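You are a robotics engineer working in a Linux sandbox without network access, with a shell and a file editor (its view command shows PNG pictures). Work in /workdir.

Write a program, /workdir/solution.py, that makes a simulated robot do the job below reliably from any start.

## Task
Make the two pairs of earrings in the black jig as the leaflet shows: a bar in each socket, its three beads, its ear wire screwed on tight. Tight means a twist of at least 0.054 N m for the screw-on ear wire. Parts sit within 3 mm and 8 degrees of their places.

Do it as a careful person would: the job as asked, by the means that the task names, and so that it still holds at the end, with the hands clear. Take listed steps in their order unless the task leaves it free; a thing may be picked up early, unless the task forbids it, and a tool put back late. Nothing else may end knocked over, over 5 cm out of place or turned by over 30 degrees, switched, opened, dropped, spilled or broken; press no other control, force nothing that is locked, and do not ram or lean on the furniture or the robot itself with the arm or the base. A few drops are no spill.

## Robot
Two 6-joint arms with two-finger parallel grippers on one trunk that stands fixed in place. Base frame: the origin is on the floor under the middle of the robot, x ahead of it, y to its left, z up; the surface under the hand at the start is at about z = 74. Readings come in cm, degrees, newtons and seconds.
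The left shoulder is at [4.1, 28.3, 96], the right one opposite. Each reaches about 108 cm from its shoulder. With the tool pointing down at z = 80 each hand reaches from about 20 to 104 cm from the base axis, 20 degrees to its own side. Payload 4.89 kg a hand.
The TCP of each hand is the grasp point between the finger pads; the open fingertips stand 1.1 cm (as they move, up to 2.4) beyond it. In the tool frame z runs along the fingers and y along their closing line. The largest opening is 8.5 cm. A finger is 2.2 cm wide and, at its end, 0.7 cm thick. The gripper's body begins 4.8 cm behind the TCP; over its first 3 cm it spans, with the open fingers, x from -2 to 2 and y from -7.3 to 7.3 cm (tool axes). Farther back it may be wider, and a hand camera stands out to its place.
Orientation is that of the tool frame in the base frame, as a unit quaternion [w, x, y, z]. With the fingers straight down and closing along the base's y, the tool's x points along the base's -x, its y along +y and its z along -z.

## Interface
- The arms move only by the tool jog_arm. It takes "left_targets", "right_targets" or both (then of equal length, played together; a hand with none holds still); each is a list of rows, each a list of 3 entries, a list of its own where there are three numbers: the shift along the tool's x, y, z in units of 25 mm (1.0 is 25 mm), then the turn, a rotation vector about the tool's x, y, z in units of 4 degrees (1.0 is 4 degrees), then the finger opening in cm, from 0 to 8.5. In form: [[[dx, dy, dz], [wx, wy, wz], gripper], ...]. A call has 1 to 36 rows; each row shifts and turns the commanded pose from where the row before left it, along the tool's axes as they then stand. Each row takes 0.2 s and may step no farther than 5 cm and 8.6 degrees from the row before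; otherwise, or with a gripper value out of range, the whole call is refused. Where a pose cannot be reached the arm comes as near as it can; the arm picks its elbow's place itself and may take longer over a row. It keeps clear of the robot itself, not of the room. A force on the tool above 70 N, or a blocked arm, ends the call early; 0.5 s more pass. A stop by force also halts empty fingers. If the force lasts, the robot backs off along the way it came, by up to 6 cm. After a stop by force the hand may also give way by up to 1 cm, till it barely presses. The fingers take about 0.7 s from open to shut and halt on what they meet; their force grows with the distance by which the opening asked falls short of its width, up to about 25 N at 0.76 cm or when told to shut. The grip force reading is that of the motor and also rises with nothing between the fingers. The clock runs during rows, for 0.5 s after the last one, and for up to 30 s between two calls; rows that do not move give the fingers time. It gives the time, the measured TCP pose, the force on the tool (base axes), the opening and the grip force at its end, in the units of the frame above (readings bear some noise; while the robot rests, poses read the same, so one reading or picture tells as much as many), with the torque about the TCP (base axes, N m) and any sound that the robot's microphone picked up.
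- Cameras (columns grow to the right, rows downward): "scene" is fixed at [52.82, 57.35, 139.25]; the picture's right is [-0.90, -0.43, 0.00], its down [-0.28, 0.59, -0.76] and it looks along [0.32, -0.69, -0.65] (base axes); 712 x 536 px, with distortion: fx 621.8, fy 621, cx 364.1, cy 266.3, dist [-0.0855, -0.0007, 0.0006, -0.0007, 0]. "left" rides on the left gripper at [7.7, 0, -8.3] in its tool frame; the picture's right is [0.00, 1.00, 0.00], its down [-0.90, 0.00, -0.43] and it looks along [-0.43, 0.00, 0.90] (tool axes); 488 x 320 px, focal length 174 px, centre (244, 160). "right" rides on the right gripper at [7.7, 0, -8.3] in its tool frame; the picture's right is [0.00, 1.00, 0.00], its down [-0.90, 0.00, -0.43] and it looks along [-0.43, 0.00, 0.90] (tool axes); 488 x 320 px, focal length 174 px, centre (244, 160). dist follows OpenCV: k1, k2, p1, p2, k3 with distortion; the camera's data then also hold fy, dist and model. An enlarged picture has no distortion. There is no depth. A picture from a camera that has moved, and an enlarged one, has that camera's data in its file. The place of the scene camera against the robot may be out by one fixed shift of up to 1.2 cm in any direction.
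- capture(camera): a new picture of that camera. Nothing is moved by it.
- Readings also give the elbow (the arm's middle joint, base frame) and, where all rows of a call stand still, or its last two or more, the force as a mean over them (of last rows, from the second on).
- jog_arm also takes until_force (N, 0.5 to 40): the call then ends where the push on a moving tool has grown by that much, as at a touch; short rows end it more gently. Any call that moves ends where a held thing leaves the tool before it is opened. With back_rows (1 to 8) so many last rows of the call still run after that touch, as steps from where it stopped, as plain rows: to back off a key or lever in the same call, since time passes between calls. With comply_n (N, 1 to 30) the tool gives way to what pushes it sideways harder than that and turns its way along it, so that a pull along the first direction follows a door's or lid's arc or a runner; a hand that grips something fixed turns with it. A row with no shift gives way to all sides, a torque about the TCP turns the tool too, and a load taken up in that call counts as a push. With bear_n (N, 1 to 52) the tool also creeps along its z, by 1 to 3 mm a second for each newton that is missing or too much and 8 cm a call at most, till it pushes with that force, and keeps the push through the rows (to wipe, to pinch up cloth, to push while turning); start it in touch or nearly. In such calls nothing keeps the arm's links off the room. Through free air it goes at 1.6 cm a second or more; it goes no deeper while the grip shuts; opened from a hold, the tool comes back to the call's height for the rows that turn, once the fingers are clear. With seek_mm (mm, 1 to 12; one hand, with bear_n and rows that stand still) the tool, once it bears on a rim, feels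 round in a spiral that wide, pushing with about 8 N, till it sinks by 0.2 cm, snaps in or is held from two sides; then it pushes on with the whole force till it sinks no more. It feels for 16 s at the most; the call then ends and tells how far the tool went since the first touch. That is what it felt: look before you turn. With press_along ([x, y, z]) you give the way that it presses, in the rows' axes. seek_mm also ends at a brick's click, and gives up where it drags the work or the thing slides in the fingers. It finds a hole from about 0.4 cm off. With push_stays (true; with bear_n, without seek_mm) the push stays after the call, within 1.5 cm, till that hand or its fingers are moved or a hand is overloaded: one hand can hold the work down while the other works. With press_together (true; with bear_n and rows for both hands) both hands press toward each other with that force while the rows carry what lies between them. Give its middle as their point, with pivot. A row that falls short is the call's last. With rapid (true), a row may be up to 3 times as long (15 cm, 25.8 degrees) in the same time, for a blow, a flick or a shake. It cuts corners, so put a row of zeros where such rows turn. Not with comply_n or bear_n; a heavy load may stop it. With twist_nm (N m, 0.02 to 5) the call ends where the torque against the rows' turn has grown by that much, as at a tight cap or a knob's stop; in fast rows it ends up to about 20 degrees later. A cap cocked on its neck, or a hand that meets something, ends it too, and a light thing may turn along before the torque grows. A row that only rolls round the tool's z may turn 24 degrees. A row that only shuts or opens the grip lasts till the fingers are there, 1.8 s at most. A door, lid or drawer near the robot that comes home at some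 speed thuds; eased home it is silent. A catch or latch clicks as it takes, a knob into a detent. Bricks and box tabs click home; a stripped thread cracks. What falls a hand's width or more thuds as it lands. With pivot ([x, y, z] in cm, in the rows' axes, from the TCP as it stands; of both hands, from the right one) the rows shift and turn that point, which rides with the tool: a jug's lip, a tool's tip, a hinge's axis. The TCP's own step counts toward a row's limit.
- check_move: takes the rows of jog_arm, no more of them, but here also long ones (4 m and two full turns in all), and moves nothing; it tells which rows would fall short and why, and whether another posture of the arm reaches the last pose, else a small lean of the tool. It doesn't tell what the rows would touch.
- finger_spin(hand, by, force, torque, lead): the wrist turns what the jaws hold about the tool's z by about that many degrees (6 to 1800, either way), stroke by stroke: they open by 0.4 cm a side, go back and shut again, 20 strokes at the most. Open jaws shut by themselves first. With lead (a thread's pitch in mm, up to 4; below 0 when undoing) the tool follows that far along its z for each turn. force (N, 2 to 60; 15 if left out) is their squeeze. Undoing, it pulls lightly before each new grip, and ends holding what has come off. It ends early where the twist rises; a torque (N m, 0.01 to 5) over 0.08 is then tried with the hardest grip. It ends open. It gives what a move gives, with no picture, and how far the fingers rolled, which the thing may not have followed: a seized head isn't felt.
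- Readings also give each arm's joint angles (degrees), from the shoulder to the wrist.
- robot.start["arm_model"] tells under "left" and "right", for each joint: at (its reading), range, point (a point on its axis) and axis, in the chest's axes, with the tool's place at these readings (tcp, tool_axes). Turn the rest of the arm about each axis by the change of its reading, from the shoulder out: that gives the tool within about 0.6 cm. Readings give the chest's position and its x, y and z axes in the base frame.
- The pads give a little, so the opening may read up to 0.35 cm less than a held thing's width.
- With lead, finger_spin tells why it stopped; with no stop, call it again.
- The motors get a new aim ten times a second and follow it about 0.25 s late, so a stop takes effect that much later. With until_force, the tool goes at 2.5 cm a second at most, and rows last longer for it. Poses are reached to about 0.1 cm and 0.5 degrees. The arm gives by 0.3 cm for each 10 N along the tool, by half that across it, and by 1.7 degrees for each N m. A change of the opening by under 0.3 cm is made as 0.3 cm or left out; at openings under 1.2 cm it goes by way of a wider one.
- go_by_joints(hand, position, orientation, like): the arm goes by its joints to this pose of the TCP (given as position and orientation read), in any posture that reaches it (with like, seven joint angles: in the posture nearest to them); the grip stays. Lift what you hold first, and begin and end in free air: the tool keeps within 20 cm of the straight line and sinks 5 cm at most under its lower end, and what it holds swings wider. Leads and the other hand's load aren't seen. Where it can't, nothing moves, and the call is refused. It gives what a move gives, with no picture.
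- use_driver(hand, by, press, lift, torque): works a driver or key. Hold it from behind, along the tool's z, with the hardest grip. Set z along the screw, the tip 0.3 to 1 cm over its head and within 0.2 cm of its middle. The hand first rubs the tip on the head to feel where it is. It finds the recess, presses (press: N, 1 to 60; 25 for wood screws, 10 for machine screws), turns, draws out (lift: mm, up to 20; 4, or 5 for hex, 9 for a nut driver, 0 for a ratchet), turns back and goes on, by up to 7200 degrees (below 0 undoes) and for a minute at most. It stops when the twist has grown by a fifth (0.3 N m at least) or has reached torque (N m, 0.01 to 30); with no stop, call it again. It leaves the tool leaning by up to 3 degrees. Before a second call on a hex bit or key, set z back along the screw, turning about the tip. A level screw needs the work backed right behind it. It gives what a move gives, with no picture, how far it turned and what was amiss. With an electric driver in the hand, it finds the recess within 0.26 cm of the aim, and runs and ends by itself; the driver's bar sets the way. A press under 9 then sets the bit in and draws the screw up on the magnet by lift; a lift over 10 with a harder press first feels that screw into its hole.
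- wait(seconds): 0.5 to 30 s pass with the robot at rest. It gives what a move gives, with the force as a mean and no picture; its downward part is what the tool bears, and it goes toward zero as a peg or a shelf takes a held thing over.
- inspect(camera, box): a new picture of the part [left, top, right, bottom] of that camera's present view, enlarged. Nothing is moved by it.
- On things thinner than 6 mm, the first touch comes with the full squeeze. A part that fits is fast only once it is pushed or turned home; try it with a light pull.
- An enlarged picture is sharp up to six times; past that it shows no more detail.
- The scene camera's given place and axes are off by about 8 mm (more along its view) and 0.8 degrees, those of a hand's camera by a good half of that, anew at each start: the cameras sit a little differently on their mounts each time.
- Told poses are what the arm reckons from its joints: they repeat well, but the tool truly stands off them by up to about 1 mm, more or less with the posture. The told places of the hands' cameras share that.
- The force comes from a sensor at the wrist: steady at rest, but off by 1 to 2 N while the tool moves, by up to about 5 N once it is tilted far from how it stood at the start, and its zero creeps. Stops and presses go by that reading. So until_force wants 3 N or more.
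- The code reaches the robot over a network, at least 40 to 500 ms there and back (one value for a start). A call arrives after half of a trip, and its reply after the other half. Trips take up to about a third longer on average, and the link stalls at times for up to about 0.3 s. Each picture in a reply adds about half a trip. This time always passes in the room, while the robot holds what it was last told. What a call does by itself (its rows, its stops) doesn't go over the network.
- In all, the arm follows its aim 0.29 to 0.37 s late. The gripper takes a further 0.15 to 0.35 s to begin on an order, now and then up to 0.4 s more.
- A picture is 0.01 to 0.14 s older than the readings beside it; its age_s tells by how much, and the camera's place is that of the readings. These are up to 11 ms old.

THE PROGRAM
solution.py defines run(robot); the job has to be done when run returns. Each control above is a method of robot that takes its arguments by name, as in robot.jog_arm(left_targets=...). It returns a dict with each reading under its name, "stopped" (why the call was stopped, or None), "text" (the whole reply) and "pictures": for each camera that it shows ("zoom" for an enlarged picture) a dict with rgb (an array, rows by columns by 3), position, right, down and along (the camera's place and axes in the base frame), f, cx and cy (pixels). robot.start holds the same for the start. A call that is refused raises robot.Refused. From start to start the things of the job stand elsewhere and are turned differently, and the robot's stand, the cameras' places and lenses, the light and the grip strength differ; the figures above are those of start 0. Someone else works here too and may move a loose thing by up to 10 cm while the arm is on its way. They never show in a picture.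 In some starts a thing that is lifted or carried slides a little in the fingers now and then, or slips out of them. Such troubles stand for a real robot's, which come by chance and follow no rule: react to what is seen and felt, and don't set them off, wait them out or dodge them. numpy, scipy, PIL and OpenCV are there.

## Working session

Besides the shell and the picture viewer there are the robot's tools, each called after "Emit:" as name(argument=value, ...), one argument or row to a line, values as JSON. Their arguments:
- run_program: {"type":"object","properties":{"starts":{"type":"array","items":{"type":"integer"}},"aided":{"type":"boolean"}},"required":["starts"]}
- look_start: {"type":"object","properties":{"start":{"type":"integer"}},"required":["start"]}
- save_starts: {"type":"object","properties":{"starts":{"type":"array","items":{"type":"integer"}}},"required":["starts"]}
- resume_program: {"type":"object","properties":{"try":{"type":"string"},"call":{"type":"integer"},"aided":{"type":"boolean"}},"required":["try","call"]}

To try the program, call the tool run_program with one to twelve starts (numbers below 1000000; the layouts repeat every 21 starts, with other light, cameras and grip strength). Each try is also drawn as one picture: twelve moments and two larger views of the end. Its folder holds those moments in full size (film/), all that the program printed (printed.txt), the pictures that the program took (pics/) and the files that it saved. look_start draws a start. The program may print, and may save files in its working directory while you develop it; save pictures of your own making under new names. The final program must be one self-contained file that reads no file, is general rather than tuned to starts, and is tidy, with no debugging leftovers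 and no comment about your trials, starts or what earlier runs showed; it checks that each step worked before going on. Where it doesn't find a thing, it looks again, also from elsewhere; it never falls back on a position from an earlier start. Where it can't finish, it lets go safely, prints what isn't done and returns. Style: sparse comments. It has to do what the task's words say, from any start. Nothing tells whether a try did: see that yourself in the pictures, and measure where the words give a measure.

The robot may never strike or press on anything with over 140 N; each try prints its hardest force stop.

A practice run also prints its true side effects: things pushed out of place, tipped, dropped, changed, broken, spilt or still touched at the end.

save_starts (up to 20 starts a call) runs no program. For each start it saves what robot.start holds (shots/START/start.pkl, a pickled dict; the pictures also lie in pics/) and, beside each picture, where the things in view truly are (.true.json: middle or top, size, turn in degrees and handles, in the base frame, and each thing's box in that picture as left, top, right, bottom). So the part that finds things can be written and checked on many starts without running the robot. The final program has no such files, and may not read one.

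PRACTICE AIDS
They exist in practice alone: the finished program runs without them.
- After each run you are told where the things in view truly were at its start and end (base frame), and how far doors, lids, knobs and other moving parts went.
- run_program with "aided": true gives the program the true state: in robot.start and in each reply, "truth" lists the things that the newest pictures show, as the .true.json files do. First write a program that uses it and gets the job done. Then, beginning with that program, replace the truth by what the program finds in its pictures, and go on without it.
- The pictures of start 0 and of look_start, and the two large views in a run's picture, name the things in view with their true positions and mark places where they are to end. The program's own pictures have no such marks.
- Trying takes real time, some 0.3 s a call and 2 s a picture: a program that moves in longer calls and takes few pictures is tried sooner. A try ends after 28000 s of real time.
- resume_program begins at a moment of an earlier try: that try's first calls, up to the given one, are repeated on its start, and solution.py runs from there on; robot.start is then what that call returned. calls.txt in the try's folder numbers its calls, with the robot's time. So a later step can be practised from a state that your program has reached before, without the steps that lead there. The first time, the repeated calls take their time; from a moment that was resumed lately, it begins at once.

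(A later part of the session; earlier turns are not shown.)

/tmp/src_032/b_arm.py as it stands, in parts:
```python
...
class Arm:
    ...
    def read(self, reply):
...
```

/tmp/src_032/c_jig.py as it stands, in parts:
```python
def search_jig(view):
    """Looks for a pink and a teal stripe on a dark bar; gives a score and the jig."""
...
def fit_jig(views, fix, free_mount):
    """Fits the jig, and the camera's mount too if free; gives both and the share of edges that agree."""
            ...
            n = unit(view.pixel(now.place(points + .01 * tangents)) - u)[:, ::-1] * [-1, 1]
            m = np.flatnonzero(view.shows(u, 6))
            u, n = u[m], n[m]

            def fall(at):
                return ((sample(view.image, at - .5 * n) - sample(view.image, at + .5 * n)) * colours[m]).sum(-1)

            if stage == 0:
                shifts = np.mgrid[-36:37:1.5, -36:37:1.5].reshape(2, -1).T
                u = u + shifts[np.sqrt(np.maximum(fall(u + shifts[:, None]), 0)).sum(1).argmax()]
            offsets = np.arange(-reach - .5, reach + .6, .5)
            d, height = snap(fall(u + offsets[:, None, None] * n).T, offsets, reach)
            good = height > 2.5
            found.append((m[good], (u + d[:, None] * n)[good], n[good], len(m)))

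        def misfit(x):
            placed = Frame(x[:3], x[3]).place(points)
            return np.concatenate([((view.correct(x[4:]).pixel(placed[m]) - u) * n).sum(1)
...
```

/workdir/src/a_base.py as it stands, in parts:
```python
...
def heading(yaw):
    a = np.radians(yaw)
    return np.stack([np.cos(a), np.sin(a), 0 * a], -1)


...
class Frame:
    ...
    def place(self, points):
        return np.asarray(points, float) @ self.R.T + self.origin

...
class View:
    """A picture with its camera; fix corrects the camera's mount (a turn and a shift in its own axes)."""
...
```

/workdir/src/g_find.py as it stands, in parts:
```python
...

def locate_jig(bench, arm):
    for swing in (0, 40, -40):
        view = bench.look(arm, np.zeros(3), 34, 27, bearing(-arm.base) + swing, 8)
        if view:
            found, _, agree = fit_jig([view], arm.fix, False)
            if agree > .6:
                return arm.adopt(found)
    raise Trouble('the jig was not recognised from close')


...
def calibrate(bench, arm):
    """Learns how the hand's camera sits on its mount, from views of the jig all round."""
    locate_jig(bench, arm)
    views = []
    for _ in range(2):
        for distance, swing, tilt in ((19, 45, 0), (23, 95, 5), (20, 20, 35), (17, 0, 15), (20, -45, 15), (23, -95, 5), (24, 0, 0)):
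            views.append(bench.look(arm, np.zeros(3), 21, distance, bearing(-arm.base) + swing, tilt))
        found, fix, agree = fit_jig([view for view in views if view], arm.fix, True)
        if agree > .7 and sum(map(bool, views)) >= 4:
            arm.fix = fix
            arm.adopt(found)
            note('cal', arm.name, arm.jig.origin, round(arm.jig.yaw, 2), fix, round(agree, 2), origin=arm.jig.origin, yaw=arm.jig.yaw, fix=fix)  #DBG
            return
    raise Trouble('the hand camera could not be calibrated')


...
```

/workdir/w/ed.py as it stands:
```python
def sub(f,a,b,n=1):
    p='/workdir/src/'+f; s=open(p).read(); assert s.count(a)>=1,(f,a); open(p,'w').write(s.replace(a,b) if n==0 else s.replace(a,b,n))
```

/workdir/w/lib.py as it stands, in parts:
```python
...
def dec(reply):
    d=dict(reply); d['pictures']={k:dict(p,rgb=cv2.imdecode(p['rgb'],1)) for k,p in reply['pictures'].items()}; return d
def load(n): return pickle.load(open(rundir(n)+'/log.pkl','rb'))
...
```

View /workdir/w/m1.png

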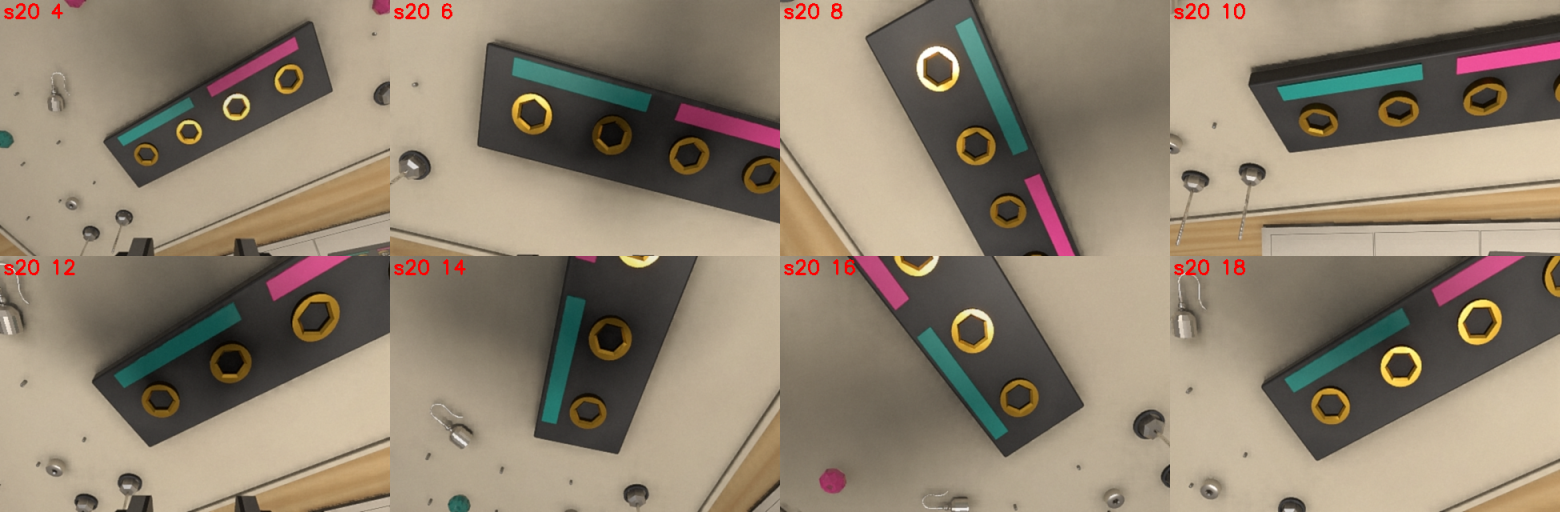

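```bash
cd /workdir; cat > /tmp/e.py <<'E'
exec(open('/workdir/w/ed.py').read())
sub('c_jig.py',"""                shifts = np.mgrid[-36:37:1.5, -36:37:1.5].reshape(2, -1).T
""","""                steps = np.arange(-36, 37, 1.5) if free_mount else np.arange(-90, 91, 2)
                shifts = np.array(list(product(steps, steps)))
""")
sub('g_find.py',"""    locate_jig(bench, arm)
    views = []
    for _ in range(2):
""","""    for _ in range(3):
        locate_jig(bench, arm)
        views = []
""")
sub('g_find.py',"if agree > .7 and","if agree > .8 and")
E
python3 /tmp/e.py; cat > w/t_loc.py <<'E'
exec(open('/workdir/w/lib.py').read())
rng=np.random.default_rng(0)
for f in sorted(glob.glob('/workdir/runs/03[34]_*')):
    n=(int(f.split('/')[-1][:3]),int(f.split('start')[1])); L=load(n)
    tr=[t['centre'] for t in L[0][2]['truth'] if t['name']=='earring bar'] if isinstance(L[0][2].get('truth'),list) else None
    cap=[d for k,kw,d in L if k=='capture'][0]; sc,J=search_jig(View(dec(cap)['pictures']['scene']))
    out=[]
    for cam in ('left','right'):
        p=[d for k,kw,d in L if k=='inspect' and kw['camera']==cam]
        if not p: continue
        for extra in (0,2):
            K=Frame(J.origin+extra*heading(rng.uniform(0,360)),J.yaw+extra*rng.uniform(-2,2))
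            fo,_,ag=fit_jig([View(dec(p[0])['pictures']['zoom'],K)],np.zeros(6),False); out.append(f'{K.place(fo.origin).round(1)} {ag:.2f}')
    print(n,J.origin.round(1),J.yaw,*out)
E
time python3 w/t_loc.py
```

```text
(33, 1) [83.8 -1.  76.5] 0 [84.4 -0.4 76.2] 1.00 [84.4 -0.4 76.2] 1.00 [84.  -0.3 76.5] 1.00 [84.  -4.7 76.5] 0.66
(33, 11) [84.2 -5.5 76.5] 0 [83.7 -5.4 77.3] 0.98 [83.7 -5.4 77.3] 0.99 [84.3 -5.2 76.5] 1.00 [84.3 -5.2 76.5] 1.00
(33, 12) [76.2  0.2 76.5] 90 [75.5 -0.4 76.3] 1.00 [75.5 -0.4 76.3] 1.00 [75.5 -1.  76.4] 1.00 [75.5 -1.  76.4] 1.00
(33, 13) [84.8  1.5 76.5] 0 [84.1 -0.4 77.6] 1.00 [84.1 -0.4 77.6] 1.00 [83.6  4.1 77. ] 0.66 [83.6 -0.3 77. ] 1.00
(33, 14) [83.8 -1.  76.5] 0 [83.9 -0.1 77.5] 1.00 [83.9 -0.1 77.5] 1.00 [84.4  0.6 76.8] 1.00 [84.4  0.6 76.8] 1.00
(33, 19) [ 83.5 -10.2  76.5] 0 [ 84.3 -10.1  76.8] 0.98 [ 84.3 -10.1  76.8] 0.97 [ 85.1 -10.   76.1] 1.00 [ 85.1 -10.   76.1] 1.00
(33, 24) [84.  -3.  76.5] 0 [84.4 -5.  76.4] 1.00 [84.4 -5.  76.4] 1.00 [83.5 -0.3 77.2] 0.67 [83.5 -0.3 77.2] 0.67
(33, 3) [85.2 -5.  76.5] 0 [84.  -4.5 76.7] 1.00 [84.  -4.5 76.7] 1.00 [84.3 -5.  76.2] 1.00 [84.3 -5.  76.2] 1.00
(33, 33) [75.   0.8 76.5] 90 [76.2 -1.1 75.4] 1.00 [76.2 -1.1 75.4] 1.00 [75.4 -1.1 76.6] 1.00 [75.4 -1.1 76.6] 1.00
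(33, 34) [83.5  0.  76.5] 0 [84.2 -0.3 76.5] 0.99 [84.2  4.1 76.5] 0.67 [84.2 -0.1 77.1] 1.00 [84.2 -0.1 77.2] 1.00
(33, 5) [ 86.2 -11.2  76.5] 0 [ 84.6 -10.6  76. ] 1.00 [ 84.6 -10.6  76.1] 1.00 [ 84.5 -10.2  76.5] 1.00 [ 84.5 -10.2  76.5] 1.00
(33, 7) [83.8  0.8 76.5] 0 [83.8  0.6 76.8] 0.99 [83.8  0.6 76.8] 0.99 [84.5 -0.5 76.2] 1.00 [84.5 -0.5 76.2] 1.00
(34, 0) [83.  -2.5 76.5] 0 [84.3 -0.4 76.2] 1.00 [84.3 -0.4 76.2] 1.00 [84.9 -4.2 75.7] 0.67 [84.9 -8.6 75.8] 0.53
(34, 12) [76.2  0.2 76.5] 90 [75.5 -0.4 76.3] 1.00 [75.5 -0.4 76.3] 1.00 [75.5 -1.  76.4] 0.99 [75.5 -1.  76.4] 0.97
(34, 13) [84.8  1.5 76.5] 0 [84.1 -0.4 77.7] 1.00 [84.1 -0.4 77.7] 1.00 [83.6  4.1 77. ] 0.65 [83.6 -0.2 77. ] 0.98
(34, 15) [85.  -1.8 76.5] 0 [83.9 -0.  76. ] 1.00 [83.9 -4.4 76.1] 0.61 [84.9  0.4 76.1] 1.00 [84.9  0.4 76.1] 1.00
(34, 16) [84.5 -1.  76.5] 0 [84.3 -0.6 76.5] 0.99 [84.3 -0.6 76.5] 0.99 [83.7 -0.4 76.7] 1.00 [83.7 -0.4 76.7] 1.00
(34, 17) [83.8  0.2 76.5] 0 [84.2 -0.3 76.7] 1.00 [84.2 -0.3 76.7] 1.00 [83.6 -0.8 76.6] 1.00 [83.6 -0.8 76.6] 1.00
(34, 18) [85.5 -6.  76.5] 0 [83.8 -5.3 76.4] 1.00 [83.8 -9.7 76.4] 0.62 [84.5 -5.4 76.4] 1.00 [84.5 -5.4 76.4] 1.00
(34, 20) [83.5 -1.2 76.5] 0 [83.3 -3.9 77.4] 0.63 [83.3  0.5 77.5] 1.00
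(34, 3) [85.2 -5.  76.5] 0 [84.  -4.5 76.8] 1.00 [84.  -4.5 76.8] 1.00 [84.3 -5.  76.1] 1.00 [84.3 -5.  76.1] 1.00
(34, 4) [82.2  3.8 76.5] 0 [83.7  5.  77.2] 1.00 [83.7  5.  77.2] 1.00 [84.2  4.8 76.9] 1.00 [84.2  4.8 76.9] 1.00
(34, 8) [82.2 -0.5 76.5] 0 [83.8  0.3 77.4] 1.00 [83.8  0.3 77.4] 1.00 [84.7 -4.1 76.4] 0.68 [84.7  0.4 76.4] 1.00
(34, 9) [82.2  1.5 76.5] 0 [84.4  0.1 77.1] 1.00 [84.4  0.1 77.1] 1.00 [84.4 -0.2 76.5] 1.00 [84.4 -0.2 76.5] 1.00
real	0m38.681s
user	0m48.888s
sys	0m8.336s
```

```bash
cd /workdir; ls; wc -l src/*; cat src/a_base.py src/b_arm.py src/c_jig.py
```

```text
build.py
dev
pics
runs
shots
solution.py
src
start0
w
  163 src/a_base.py
  141 src/b_arm.py
   86 src/c_jig.py
  116 src/d_shapes.py
  119 src/e_fit.py
   96 src/f_bench.py
  130 src/g_find.py
  178 src/h_plan.py
  237 src/i_handle.py
  132 src/j_screw.py
   52 src/k_run.py
 1450 total
"""Makes two pairs of bead earrings in their jig. Lengths are in cm, angles in degrees."""
from dataclasses import dataclass, replace
from itertools import product

import cv2
import numpy as np
from scipy.linalg import block_diag
from scipy.ndimage import maximum_filter, median_filter
from scipy.optimize import least_squares
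from scipy.spatial import ConvexHull
from scipy.spatial.transform import Rotation

UP = np.array([0., 0., 1.])
CAMERA = np.array([7.7, 0., -8.3])
FINGERTIP = 2.38
LEAST_BEND = 10
TABLE_HEIGHT = 74.

# All work is done in the jig's frame: origin amid the sockets, level with their rings, stripes at -x, pink at +y.
TABLE, TRAY, RIM, JIG_TOP = -2.48, -1.68, -1.1, -.4
JIG_HALF = (3, 9.8)
TRAY_FRONT, TRAY_BACK, TRAY_SIDE = -17.3, 11.1, 26.8
SOCKETS = (6.6, 2.2, -2.2, -6.6)
HOLDERS = [(5.5, y) for y in (18.1, 13.5, -13.5, -18.1)]
PEGS = [(x, side * y) for x in (.5, -4.5, -9.5) for y in (13.5, 18.1, 22.7) for side in (1, -1) if x > -9 or y < 20]
BAR_TIP = 5.12
HUES = dict(pink=338, purple=273, teal=166)
SILVER = ('rondelle', 'wire', 'bar')
TIGHT = .08  # N m, with a margin over the .054 that is asked
FREE_STROKES = 11  # half turns that an ear wire runs freely on its thread

# The leaflet's steps: what goes to each socket, and the height of its centre there.
STEPS = ((('bar',) * 4, .07), (('pink', 'pink', 'purple', 'purple'), 1.42), (('rondelle',) * 4, 2.62),
         (('pink', 'pink', 'teal', 'teal'), 3.82), (('wire',) * 4, 5.24))


class Trouble(Exception):
    """Something went wrong that another try may mend."""


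def turn(vector):
    return Rotation.from_rotvec(np.asarray(vector, float), degrees=True).as_matrix()


def heading(yaw):
    a = np.radians(yaw)
    return np.stack([np.cos(a), np.sin(a), 0 * a], -1)


def bearing(vector):
    return np.degrees(np.arctan2(vector[1], vector[0]))


def wrap(angle, period=360):
    return (angle + period / 2) % period - period / 2


def norm(vector):
    return np.linalg.norm(vector, axis=-1)


def unit(vector):
    return vector / np.maximum(norm(vector), 1e-9)[..., None]


def angle(a, b):
    return np.degrees(np.arccos(np.clip(a @ b, -1, 1)))


def apart(a, b):
    return norm((np.asarray(a) - b)[..., :2])


class Pose:
    """A hand's pose: the TCP, its yaw, and the horizontal way that the fingers lean (length: degrees)."""

    def __init__(self, p, yaw, lean=(0, 0, 0)):
        self.p, self.yaw, self.lean = np.array(p, float), float(yaw), np.array(lean, float)
        self.R = turn(np.cross(self.lean, UP)) @ turn([0, 0, yaw]) @ np.diag([-1., 1., -1.])

    @classmethod
    def holding(cls, point, in_tool, yaw, lean=(0, 0, 0)):
        pose = cls(point, yaw, lean)
        pose.p -= pose.R @ in_tool
        return pose

    def moved(self, by):
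        return Pose(self.p + by, self.yaw, self.lean)

    def at_height(self, z):
        return self.moved(UP * (z - self.p[2]))

    def toward(self, other, s):
        return Pose(self.p + s * (other.p - self.p), self.yaw + s * (other.yaw - self.yaw),
                    self.lean + s * (other.lean - self.lean))


class Frame:
    def __init__(self, origin=(0, 0, 0), yaw=0):
        self.origin, self.yaw, self.R = np.array(origin, float), yaw, turn([0, 0, yaw])

    def place(self, points):
        return np.asarray(points, float) @ self.R.T + self.origin

    def local(self, points):
        return (np.asarray(points, float) - self.origin) @ self.R


class View:
    """A picture with its camera; fix corrects the camera's mount (a turn and a shift in its own axes)."""

    def __init__(self, picture, frame=Frame(), fix=np.zeros(6)):
        self.rgb = np.asarray(picture['rgb'])
        self.f, self.centre = picture['f'], np.array([picture['cx'], picture['cy']]) - .5
        u, _, vt = np.linalg.svd(np.array([picture[k] for k in ('right', 'down', 'along')], float).T)
        self.told = frame.local(picture['position']), frame.R.T @ u @ vt
        self.image = cv2.GaussianBlur(self.rgb.astype(np.float32), (0, 0), .9)
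        self.clear = np.ones(self.rgb.shape[:2], np.uint8)
        self.correct(fix)

    def correct(self, fix):
        p, R = self.told
        self.p, self.R = p + R @ fix[3:], R @ turn(fix[:3])
        return self

    def pixel(self, points):
        d = (points - self.p) @ self.R
        return d[..., :2] / np.maximum(d[..., 2:], .01) * self.f + self.centre

    def on_level(self, pixels, z):
        d = (np.asarray(pixels) - self.centre) / self.f
        d = np.concatenate([d, np.ones_like(d[..., :1])], -1) @ self.R.T
        return self.p + d * (z - self.p[2]) / d[..., 2:]

    def shows(self, pixels, border=3):
        return ((pixels > border) & (pixels < np.array(self.rgb.shape[1::-1]) - 1 - border)).all(-1)

    def scale(self, point):
        return self.f / ((point - self.p) @ self.R[:, 2])

    def across(self, point):
        """Two directions at right angles to the line of sight."""
        ray = unit(point - self.p)
        right = unit(np.cross(self.R[:, 1], ray))
        return np.array([right, np.cross(ray, right)])

    def hide(self, points, margin):
        if not len(points):
            return
        outline = cv2.convexHull(self.pixel(points).clip(-3000, 3000).astype(np.int32))
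        cv2.fillConvexPoly(self.clear, outline, 0)
        cv2.polylines(self.clear, [outline], True, 0, 2 * margin + 1)


def sample(image, pixels):
    flat = np.clip(pixels, -9, 9999).astype(np.float32).reshape(-1, 2)
    padded = np.resize(flat, (-(-len(flat) // 512), 512, 2))
    found = cv2.remap(image, padded, None, cv2.INTER_LINEAR, borderMode=cv2.BORDER_REPLICATE)
    return found.reshape(-1, *image.shape[2:])[:len(flat)].reshape(*pixels.shape[:-1], *image.shape[2:])


def blur(image, sigma):
    return cv2.GaussianBlur(image.astype(np.float32), (0, 0), sigma)


def hand_boxes(opening):
    """The hand as boxes (low corner, high corner) in the half of the tool frame with y above 0."""
    g = opening / 2
    return np.array([[(-1.1, g, -1.4), (1.1, g + .7, FINGERTIP)], [(-1.1, g, -1.4), (1.1, g + 1.3, 1.5)],
                     [(-1.4, g, -2), (1.4, g + 2.1, -.9)], [(-2, 0, -4), (2, g + 3.2, -1.8)],
                     [(-2, 0, -5.5), (2, g / 2 + 5, -4)], [(-3.8, 0, -8), (3.8, 6.9, -5.5)],
                     [(-4.6, 0, -22), (4.6, 4.6, -8)], [(4, 0, -12), (9.5, 2.5, -7.6)]])


def corners(box):
    return np.array(list(product(*box.T)))


class Arm:
    """One arm, with its poses and pictures in the jig's frame as this arm sees it."""

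    def __init__(self, robot, name, jig):
        self.robot, self.name = robot, name
        model, chest = robot.start['arm_model'][name], np.array(robot.start['chest position'])
        joints, across = np.array(model['point']) + chest, unit(np.array(model['axis'][1]))
        tcp, along = np.array(model['tcp']) + chest, np.array(model['tool_axes'][2])
        self.hand_length = (tcp - joints[5]) @ along
        wrist = tcp - self.hand_length * along
        self.upper, self.fore, self.link = (norm(np.cross(d, across)) for d in (
            joints[3] - joints[1], joints[4] - joints[3], wrist - joints[4]))
        self.offset = (wrist - joints[0]) @ across
        self.base = jig.local(joints[0])
        self.home = Pose(jig.local(joints[0] * [1, .95, 1] + [42, 0, 8]), -jig.yaw)
        self.jig, self.fix, self.grip, self.load = jig, np.zeros(6), 3, None
        self.read(robot.start)

    def read(self, reply):
        self.reply = reply
        w, x, y, z = reply[self.name + '_orientation']
        self.p = self.jig.local(reply[self.name + '_position'])
        self.R = self.jig.R.T @ Rotation.from_quat([x, y, z, w]).as_matrix()
        self.opening, self.squeeze = reply[self.name + '_opening'], reply[self.name + '_grip_force']
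        self.force = np.array(reply[self.name + '_wrist_force']) @ self.jig.R
        self.twist = reply[self.name + '_moment'][2]
        along = self.R[:, 2]
        lean = unit(along * [1, 1, 0]) * np.degrees(np.arctan2(norm(along[:2]), -along[2]))
        self.pose = self.solve(Pose(self.p, bearing(-turn(np.cross(UP, lean)) @ self.R[:, 0]), lean))[0]

    def adopt(self, found):
        self.jig = Frame(self.jig.place(found.origin), self.jig.yaw + found.yaw)
        self.base, self.home = found.local(self.base), Pose(found.local(self.home.p), -self.jig.yaw)
        self.read(self.reply)

    def solve(self, pose):
        """The pose with its yaw wound into the last joint's range, that joint, the elbow's bend and the arm's line."""
        wrist = pose.p - self.hand_length * pose.R[:, 2]
        swing = bearing(wrist - self.base) - np.degrees(np.arcsin(self.offset / max(apart(wrist, self.base), 20)))
        swing = wrap(swing + self.jig.yaw) - self.jig.yaw
        out, across = heading(swing), heading(swing + 90)
        link = unit(np.cross(pose.R[:, 2], across))
        roll = np.degrees(np.arctan2(-link @ pose.R[:, 1], -link @ pose.R[:, 0]))
        knuckle = wrist - self.link * link
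        r, h = (knuckle - self.base) @ out, knuckle[2] - self.base[2]
        bend = np.arccos(np.clip((r * r + h * h - self.upper ** 2 - self.fore ** 2) / (2 * self.upper * self.fore), -1, 1))
        lift = np.arctan2(h, r) + np.arctan2(self.fore * np.sin(bend), self.upper + self.fore * np.cos(bend))
        elbow = self.base + self.upper * (np.cos(lift) * out + np.sin(lift) * UP)
        line = np.vstack([wrist, knuckle, np.linspace(knuckle - self.offset * across, elbow, 4)])
        return Pose(pose.p, swing + roll + wrap(pose.yaw - swing - roll), pose.lean), roll, np.degrees(bend), line

    def reaches(self, pose, least_bend=14):
        _, roll, bend, _ = self.solve(pose)
        return least_bend < bend < 148 and abs(roll) < 172

    def outward(self, point):
        return unit((point - self.base) * [1, 1, 0])

    def within_reach(self, pose):
        """A pose in free air, drawn toward the shoulder as far as it takes to reach it."""
        for step in np.arange(0, 15, .5):
            drawn = pose.moved(-step * self.outward(pose.p))
            if self.reaches(drawn, 10):
                return drawn
        return pose

    def jog(self, rows, **options):
        """Plays rows of (shift, turn, opening); tells whether they ran without a stop."""
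        rows = [[[float(x) / 2.5 for x in d], [float(x) / 4 for x in w], float(g)] for d, w, g in rows]
        for first in range(0, len(rows), 36):
            self.read(self.robot.jog_arm(**{self.name + '_targets': rows[first:first + 36]}, **options))
            if self.reply['stopped']:
                return False
        return True

    def still(self, count=1):
        return [((0, 0, 0), (0, 0, 0), self.grip)] * count

    def go(self, *poses, settle=0, brisk=False):
        rows, start, p, R = [], self.pose, self.p, self.R
        pace, turning = (6, 15) if brisk else (3.6, 7.6)
        for goal in poses:
            swing = np.hypot(goal.yaw - start.yaw, norm(goal.lean - start.lean))
            count = int(max(norm(goal.p - start.p) / pace, swing / turning)) + 1
            for k in range(count):
                pose = start.toward(goal, (k + 1) / count)
                rows.append((R.T @ (pose.p - p), Rotation.from_matrix(R.T @ pose.R).as_rotvec(True), self.grip))
                p, R = pose.p, pose.R
            rows += self.still(settle if goal is poses[-1] else 1)
            start = goal
        if not self.jog(rows, rapid=brisk):
            raise Trouble('the hand was stopped on its way')

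    def shift(self, by, step=2., **options):
        count = int(norm(by) / step) + 1
        return self.jog([(self.R.T @ by / count, (0, 0, 0), self.grip)] * count, **options)

    def trim(self, point):
        """The arm moves in whole millimetres; this takes the nearest one."""
        for _ in range(2):
            error = self.jig.R @ (point - self.p)
            if abs(error[:2]).max() < .065 and abs(error[2]) < .09:
                break
            self.shift(np.round(error, 1) @ self.jig.R)

    def feel(self, by, force=4, step=.15):
        """Moves till a touch; tells whether there was one."""
        return not self.shift(np.asarray(by, float), step, until_force=force)

        self.grip = opening
        self.jog(self.still())

    def inspect(self, point, span):
        """An enlarged picture, span wide at the point."""
        x, y, z = self.R.T @ (point - self.p) - CAMERA
        depth = max(.903 * z - .43 * x, 1)
        width = int(np.clip(174.5 * span / depth, 82, 480))
        size = np.array([width, round(width * 320 / 488)])
        middle = np.array([244, 160]) + 174.5 / depth * np.array([y, -.903 * x - .43 * z])
        corner = np.clip(np.round(middle - size / 2), 0, [488, 320] - size)
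        reply = self.robot.inspect(camera=self.name, box=[int(v) for v in (*corner, *(corner + size))])
        view = View(reply['pictures']['zoom'], self.jig, self.fix)
        for box, side in product(hand_boxes(self.opening)[:3], (1, -1)):
            view.hide(corners(box) * [1, side, 1] @ self.R.T + self.p, 2)
        return view


def search_jig(view):
    """Looks for a pink and a teal stripe on a dark bar; gives a score and the jig."""
    cell, z = .25, TABLE_HEIGHT + 2.1
    x, y = np.meshgrid(np.arange(35, 125, cell), np.arange(-60, 60, cell), indexing='ij')
    grid = np.stack([x, y, 0 * x + z], -1)
    pixels = view.pixel(grid)
    seen = view.shows(pixels)
    image = sample(view.image, pixels)
    r, g, b = np.moveaxis(image / (image.max(-1, keepdims=True) + 25), -1, 0)
    pink, teal = (blur(np.clip(tint, 0, .25) * seen, .8)
                  for tint in (np.minimum(r - g, 2 * (b - g) + .15), np.minimum(g - r, 2 * (b - r))))
    light = blur(np.log(image.mean(-1) + 20), 1.5)

    def at(field, yaw, *spots):
        shifts = Frame(yaw=yaw).place([(*s, 0) for s in spots]) / cell
        return np.array([cv2.warpAffine(field, np.float32([[1, 0, -dy], [0, 1, -dx]]), field.shape[::-1])
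                         for dx, dy, _ in shifts])

    best = (0, None)
    for yaw in range(-180, 180, 5):
        stripes = [at(f, yaw, *[(-2.05, s * t) for t in (1.4, 3.4, 5.4, 7.4)]).mean(0)
                   - at(f, yaw, (-4.2, s * 4.4), (0, s * 4.4), (-2.05, -s * 4.4)).max(0) for f, s in ((pink, 1), (teal, -1))]
        dark = (at(light, yaw, (5.5, 6), (5.5, -6), (-6, 6), (-6, -6)).mean(0)
                - at(light, yaw, (1.7, 0), (1.7, 4.4), (1.7, -4.4), (1.7, 8), (1.7, -8)).mean(0))
        score = np.sqrt(np.maximum(stripes[0], 0) * np.maximum(stripes[1], 0)) * np.clip(dark * 2 + .2, 0, 1)
        i = np.unravel_index(score.argmax(), score.shape)
        if score[i] > best[0]:
            best = (score[i], Frame(grid[i] + .36 * UP, yaw))
    return best


def jig_edges():
    """Points on the rims of the rings and stripes, their tangents, and the colour that falls off outward."""
    a = np.arange(0, 360, 10.)
    edges = [(1.054 * heading(a) + [0, y, 0], heading(a + 90), (1, 0, 0)) for y in SOCKETS]
    for y0, y1, colour in ((.8, 8, (1, 0, 0)), (-8, -.8, (0, 1, 0))):
        corners = np.array([[-2.49, y0, -.36], [-1.6, y0, -.36], [-1.6, y1, -.36], [-2.49, y1, -.36]])
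        for a, b, count in zip(corners, np.roll(corners, -1, 0), (4, 16, 4, 16)):
            edges.append((np.linspace(a, b, count + 2)[1:-1], np.tile(unit(b - a), (count, 1)), colour))
    return (np.vstack([e[0] for e in edges]), np.vstack([e[1] for e in edges]),
            np.vstack([np.tile(e[2], (len(e[0]), 1)) for e in edges]).astype(np.float32))


def snap(profiles, offsets, reach):
    """The place and height of each profile's best peak near its middle."""
    k = np.clip(np.argmax(profiles * np.exp(-.5 * (offsets / reach) ** 2), 1), 1, len(offsets) - 2)
    a, b, c = (profiles[np.arange(len(k)), k + d] for d in (-1, 0, 1))
    return offsets[k] + np.clip(.5 * (a - c) / np.minimum(a - 2 * b + c, -1e-6), -1, 1) * (offsets[1] - offsets[0]), b


def fit_jig(views, fix, free_mount):
    """Fits the jig, and the camera's mount too if free; gives both and the share of edges that agree."""
    points, tangents, colours = jig_edges()
    x = np.r_[np.zeros(4), fix]
    slack = np.r_[.1, .1, 1 if free_mount else 30, .01, np.full(6, 1 if free_mount else 1e3)]
    prior = x.copy()
    for stage, reach in enumerate((4, 4, 3, 2, 2)):
        now, found = Frame(x[:3], x[3]), []
        for view in views:
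            u = view.correct(x[4:]).pixel(now.place(points))
            n = unit(view.pixel(now.place(points + .01 * tangents)) - u)[:, ::-1] * [-1, 1]
            m = np.flatnonzero(view.shows(u, 6))
            u, n = u[m], n[m]

            def fall(at):
                return ((sample(view.image, at - .5 * n) - sample(view.image, at + .5 * n)) * colours[m]).sum(-1)

            if stage == 0:
                steps = np.arange(-36, 37, 1.5) if free_mount else np.arange(-90, 91, 2)
                shifts = np.array(list(product(steps, steps)))
                u = u + shifts[np.sqrt(np.maximum(fall(u + shifts[:, None]), 0)).sum(1).argmax()]
            offsets = np.arange(-reach - .5, reach + .6, .5)
            d, height = snap(fall(u + offsets[:, None, None] * n).T, offsets, reach)
            good = height > 2.5
            found.append((m[good], (u + d[:, None] * n)[good], n[good], len(m)))

        def misfit(x):
            placed = Frame(x[:3], x[3]).place(points)
            return np.concatenate([((view.correct(x[4:]).pixel(placed[m]) - u) * n).sum(1)
                                   for view, (m, u, n, _) in zip(views, found)] + [(x - prior) * slack])

        x = least_squares(misfit, x, loss='soft_l1', f_scale=.5).x
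    agree = (abs(misfit(x)[:-10]) < 1).sum() / max(sum(f[3] for f in found), 50)
    return Frame(x[:3], x[3]), x[4:], agree
```

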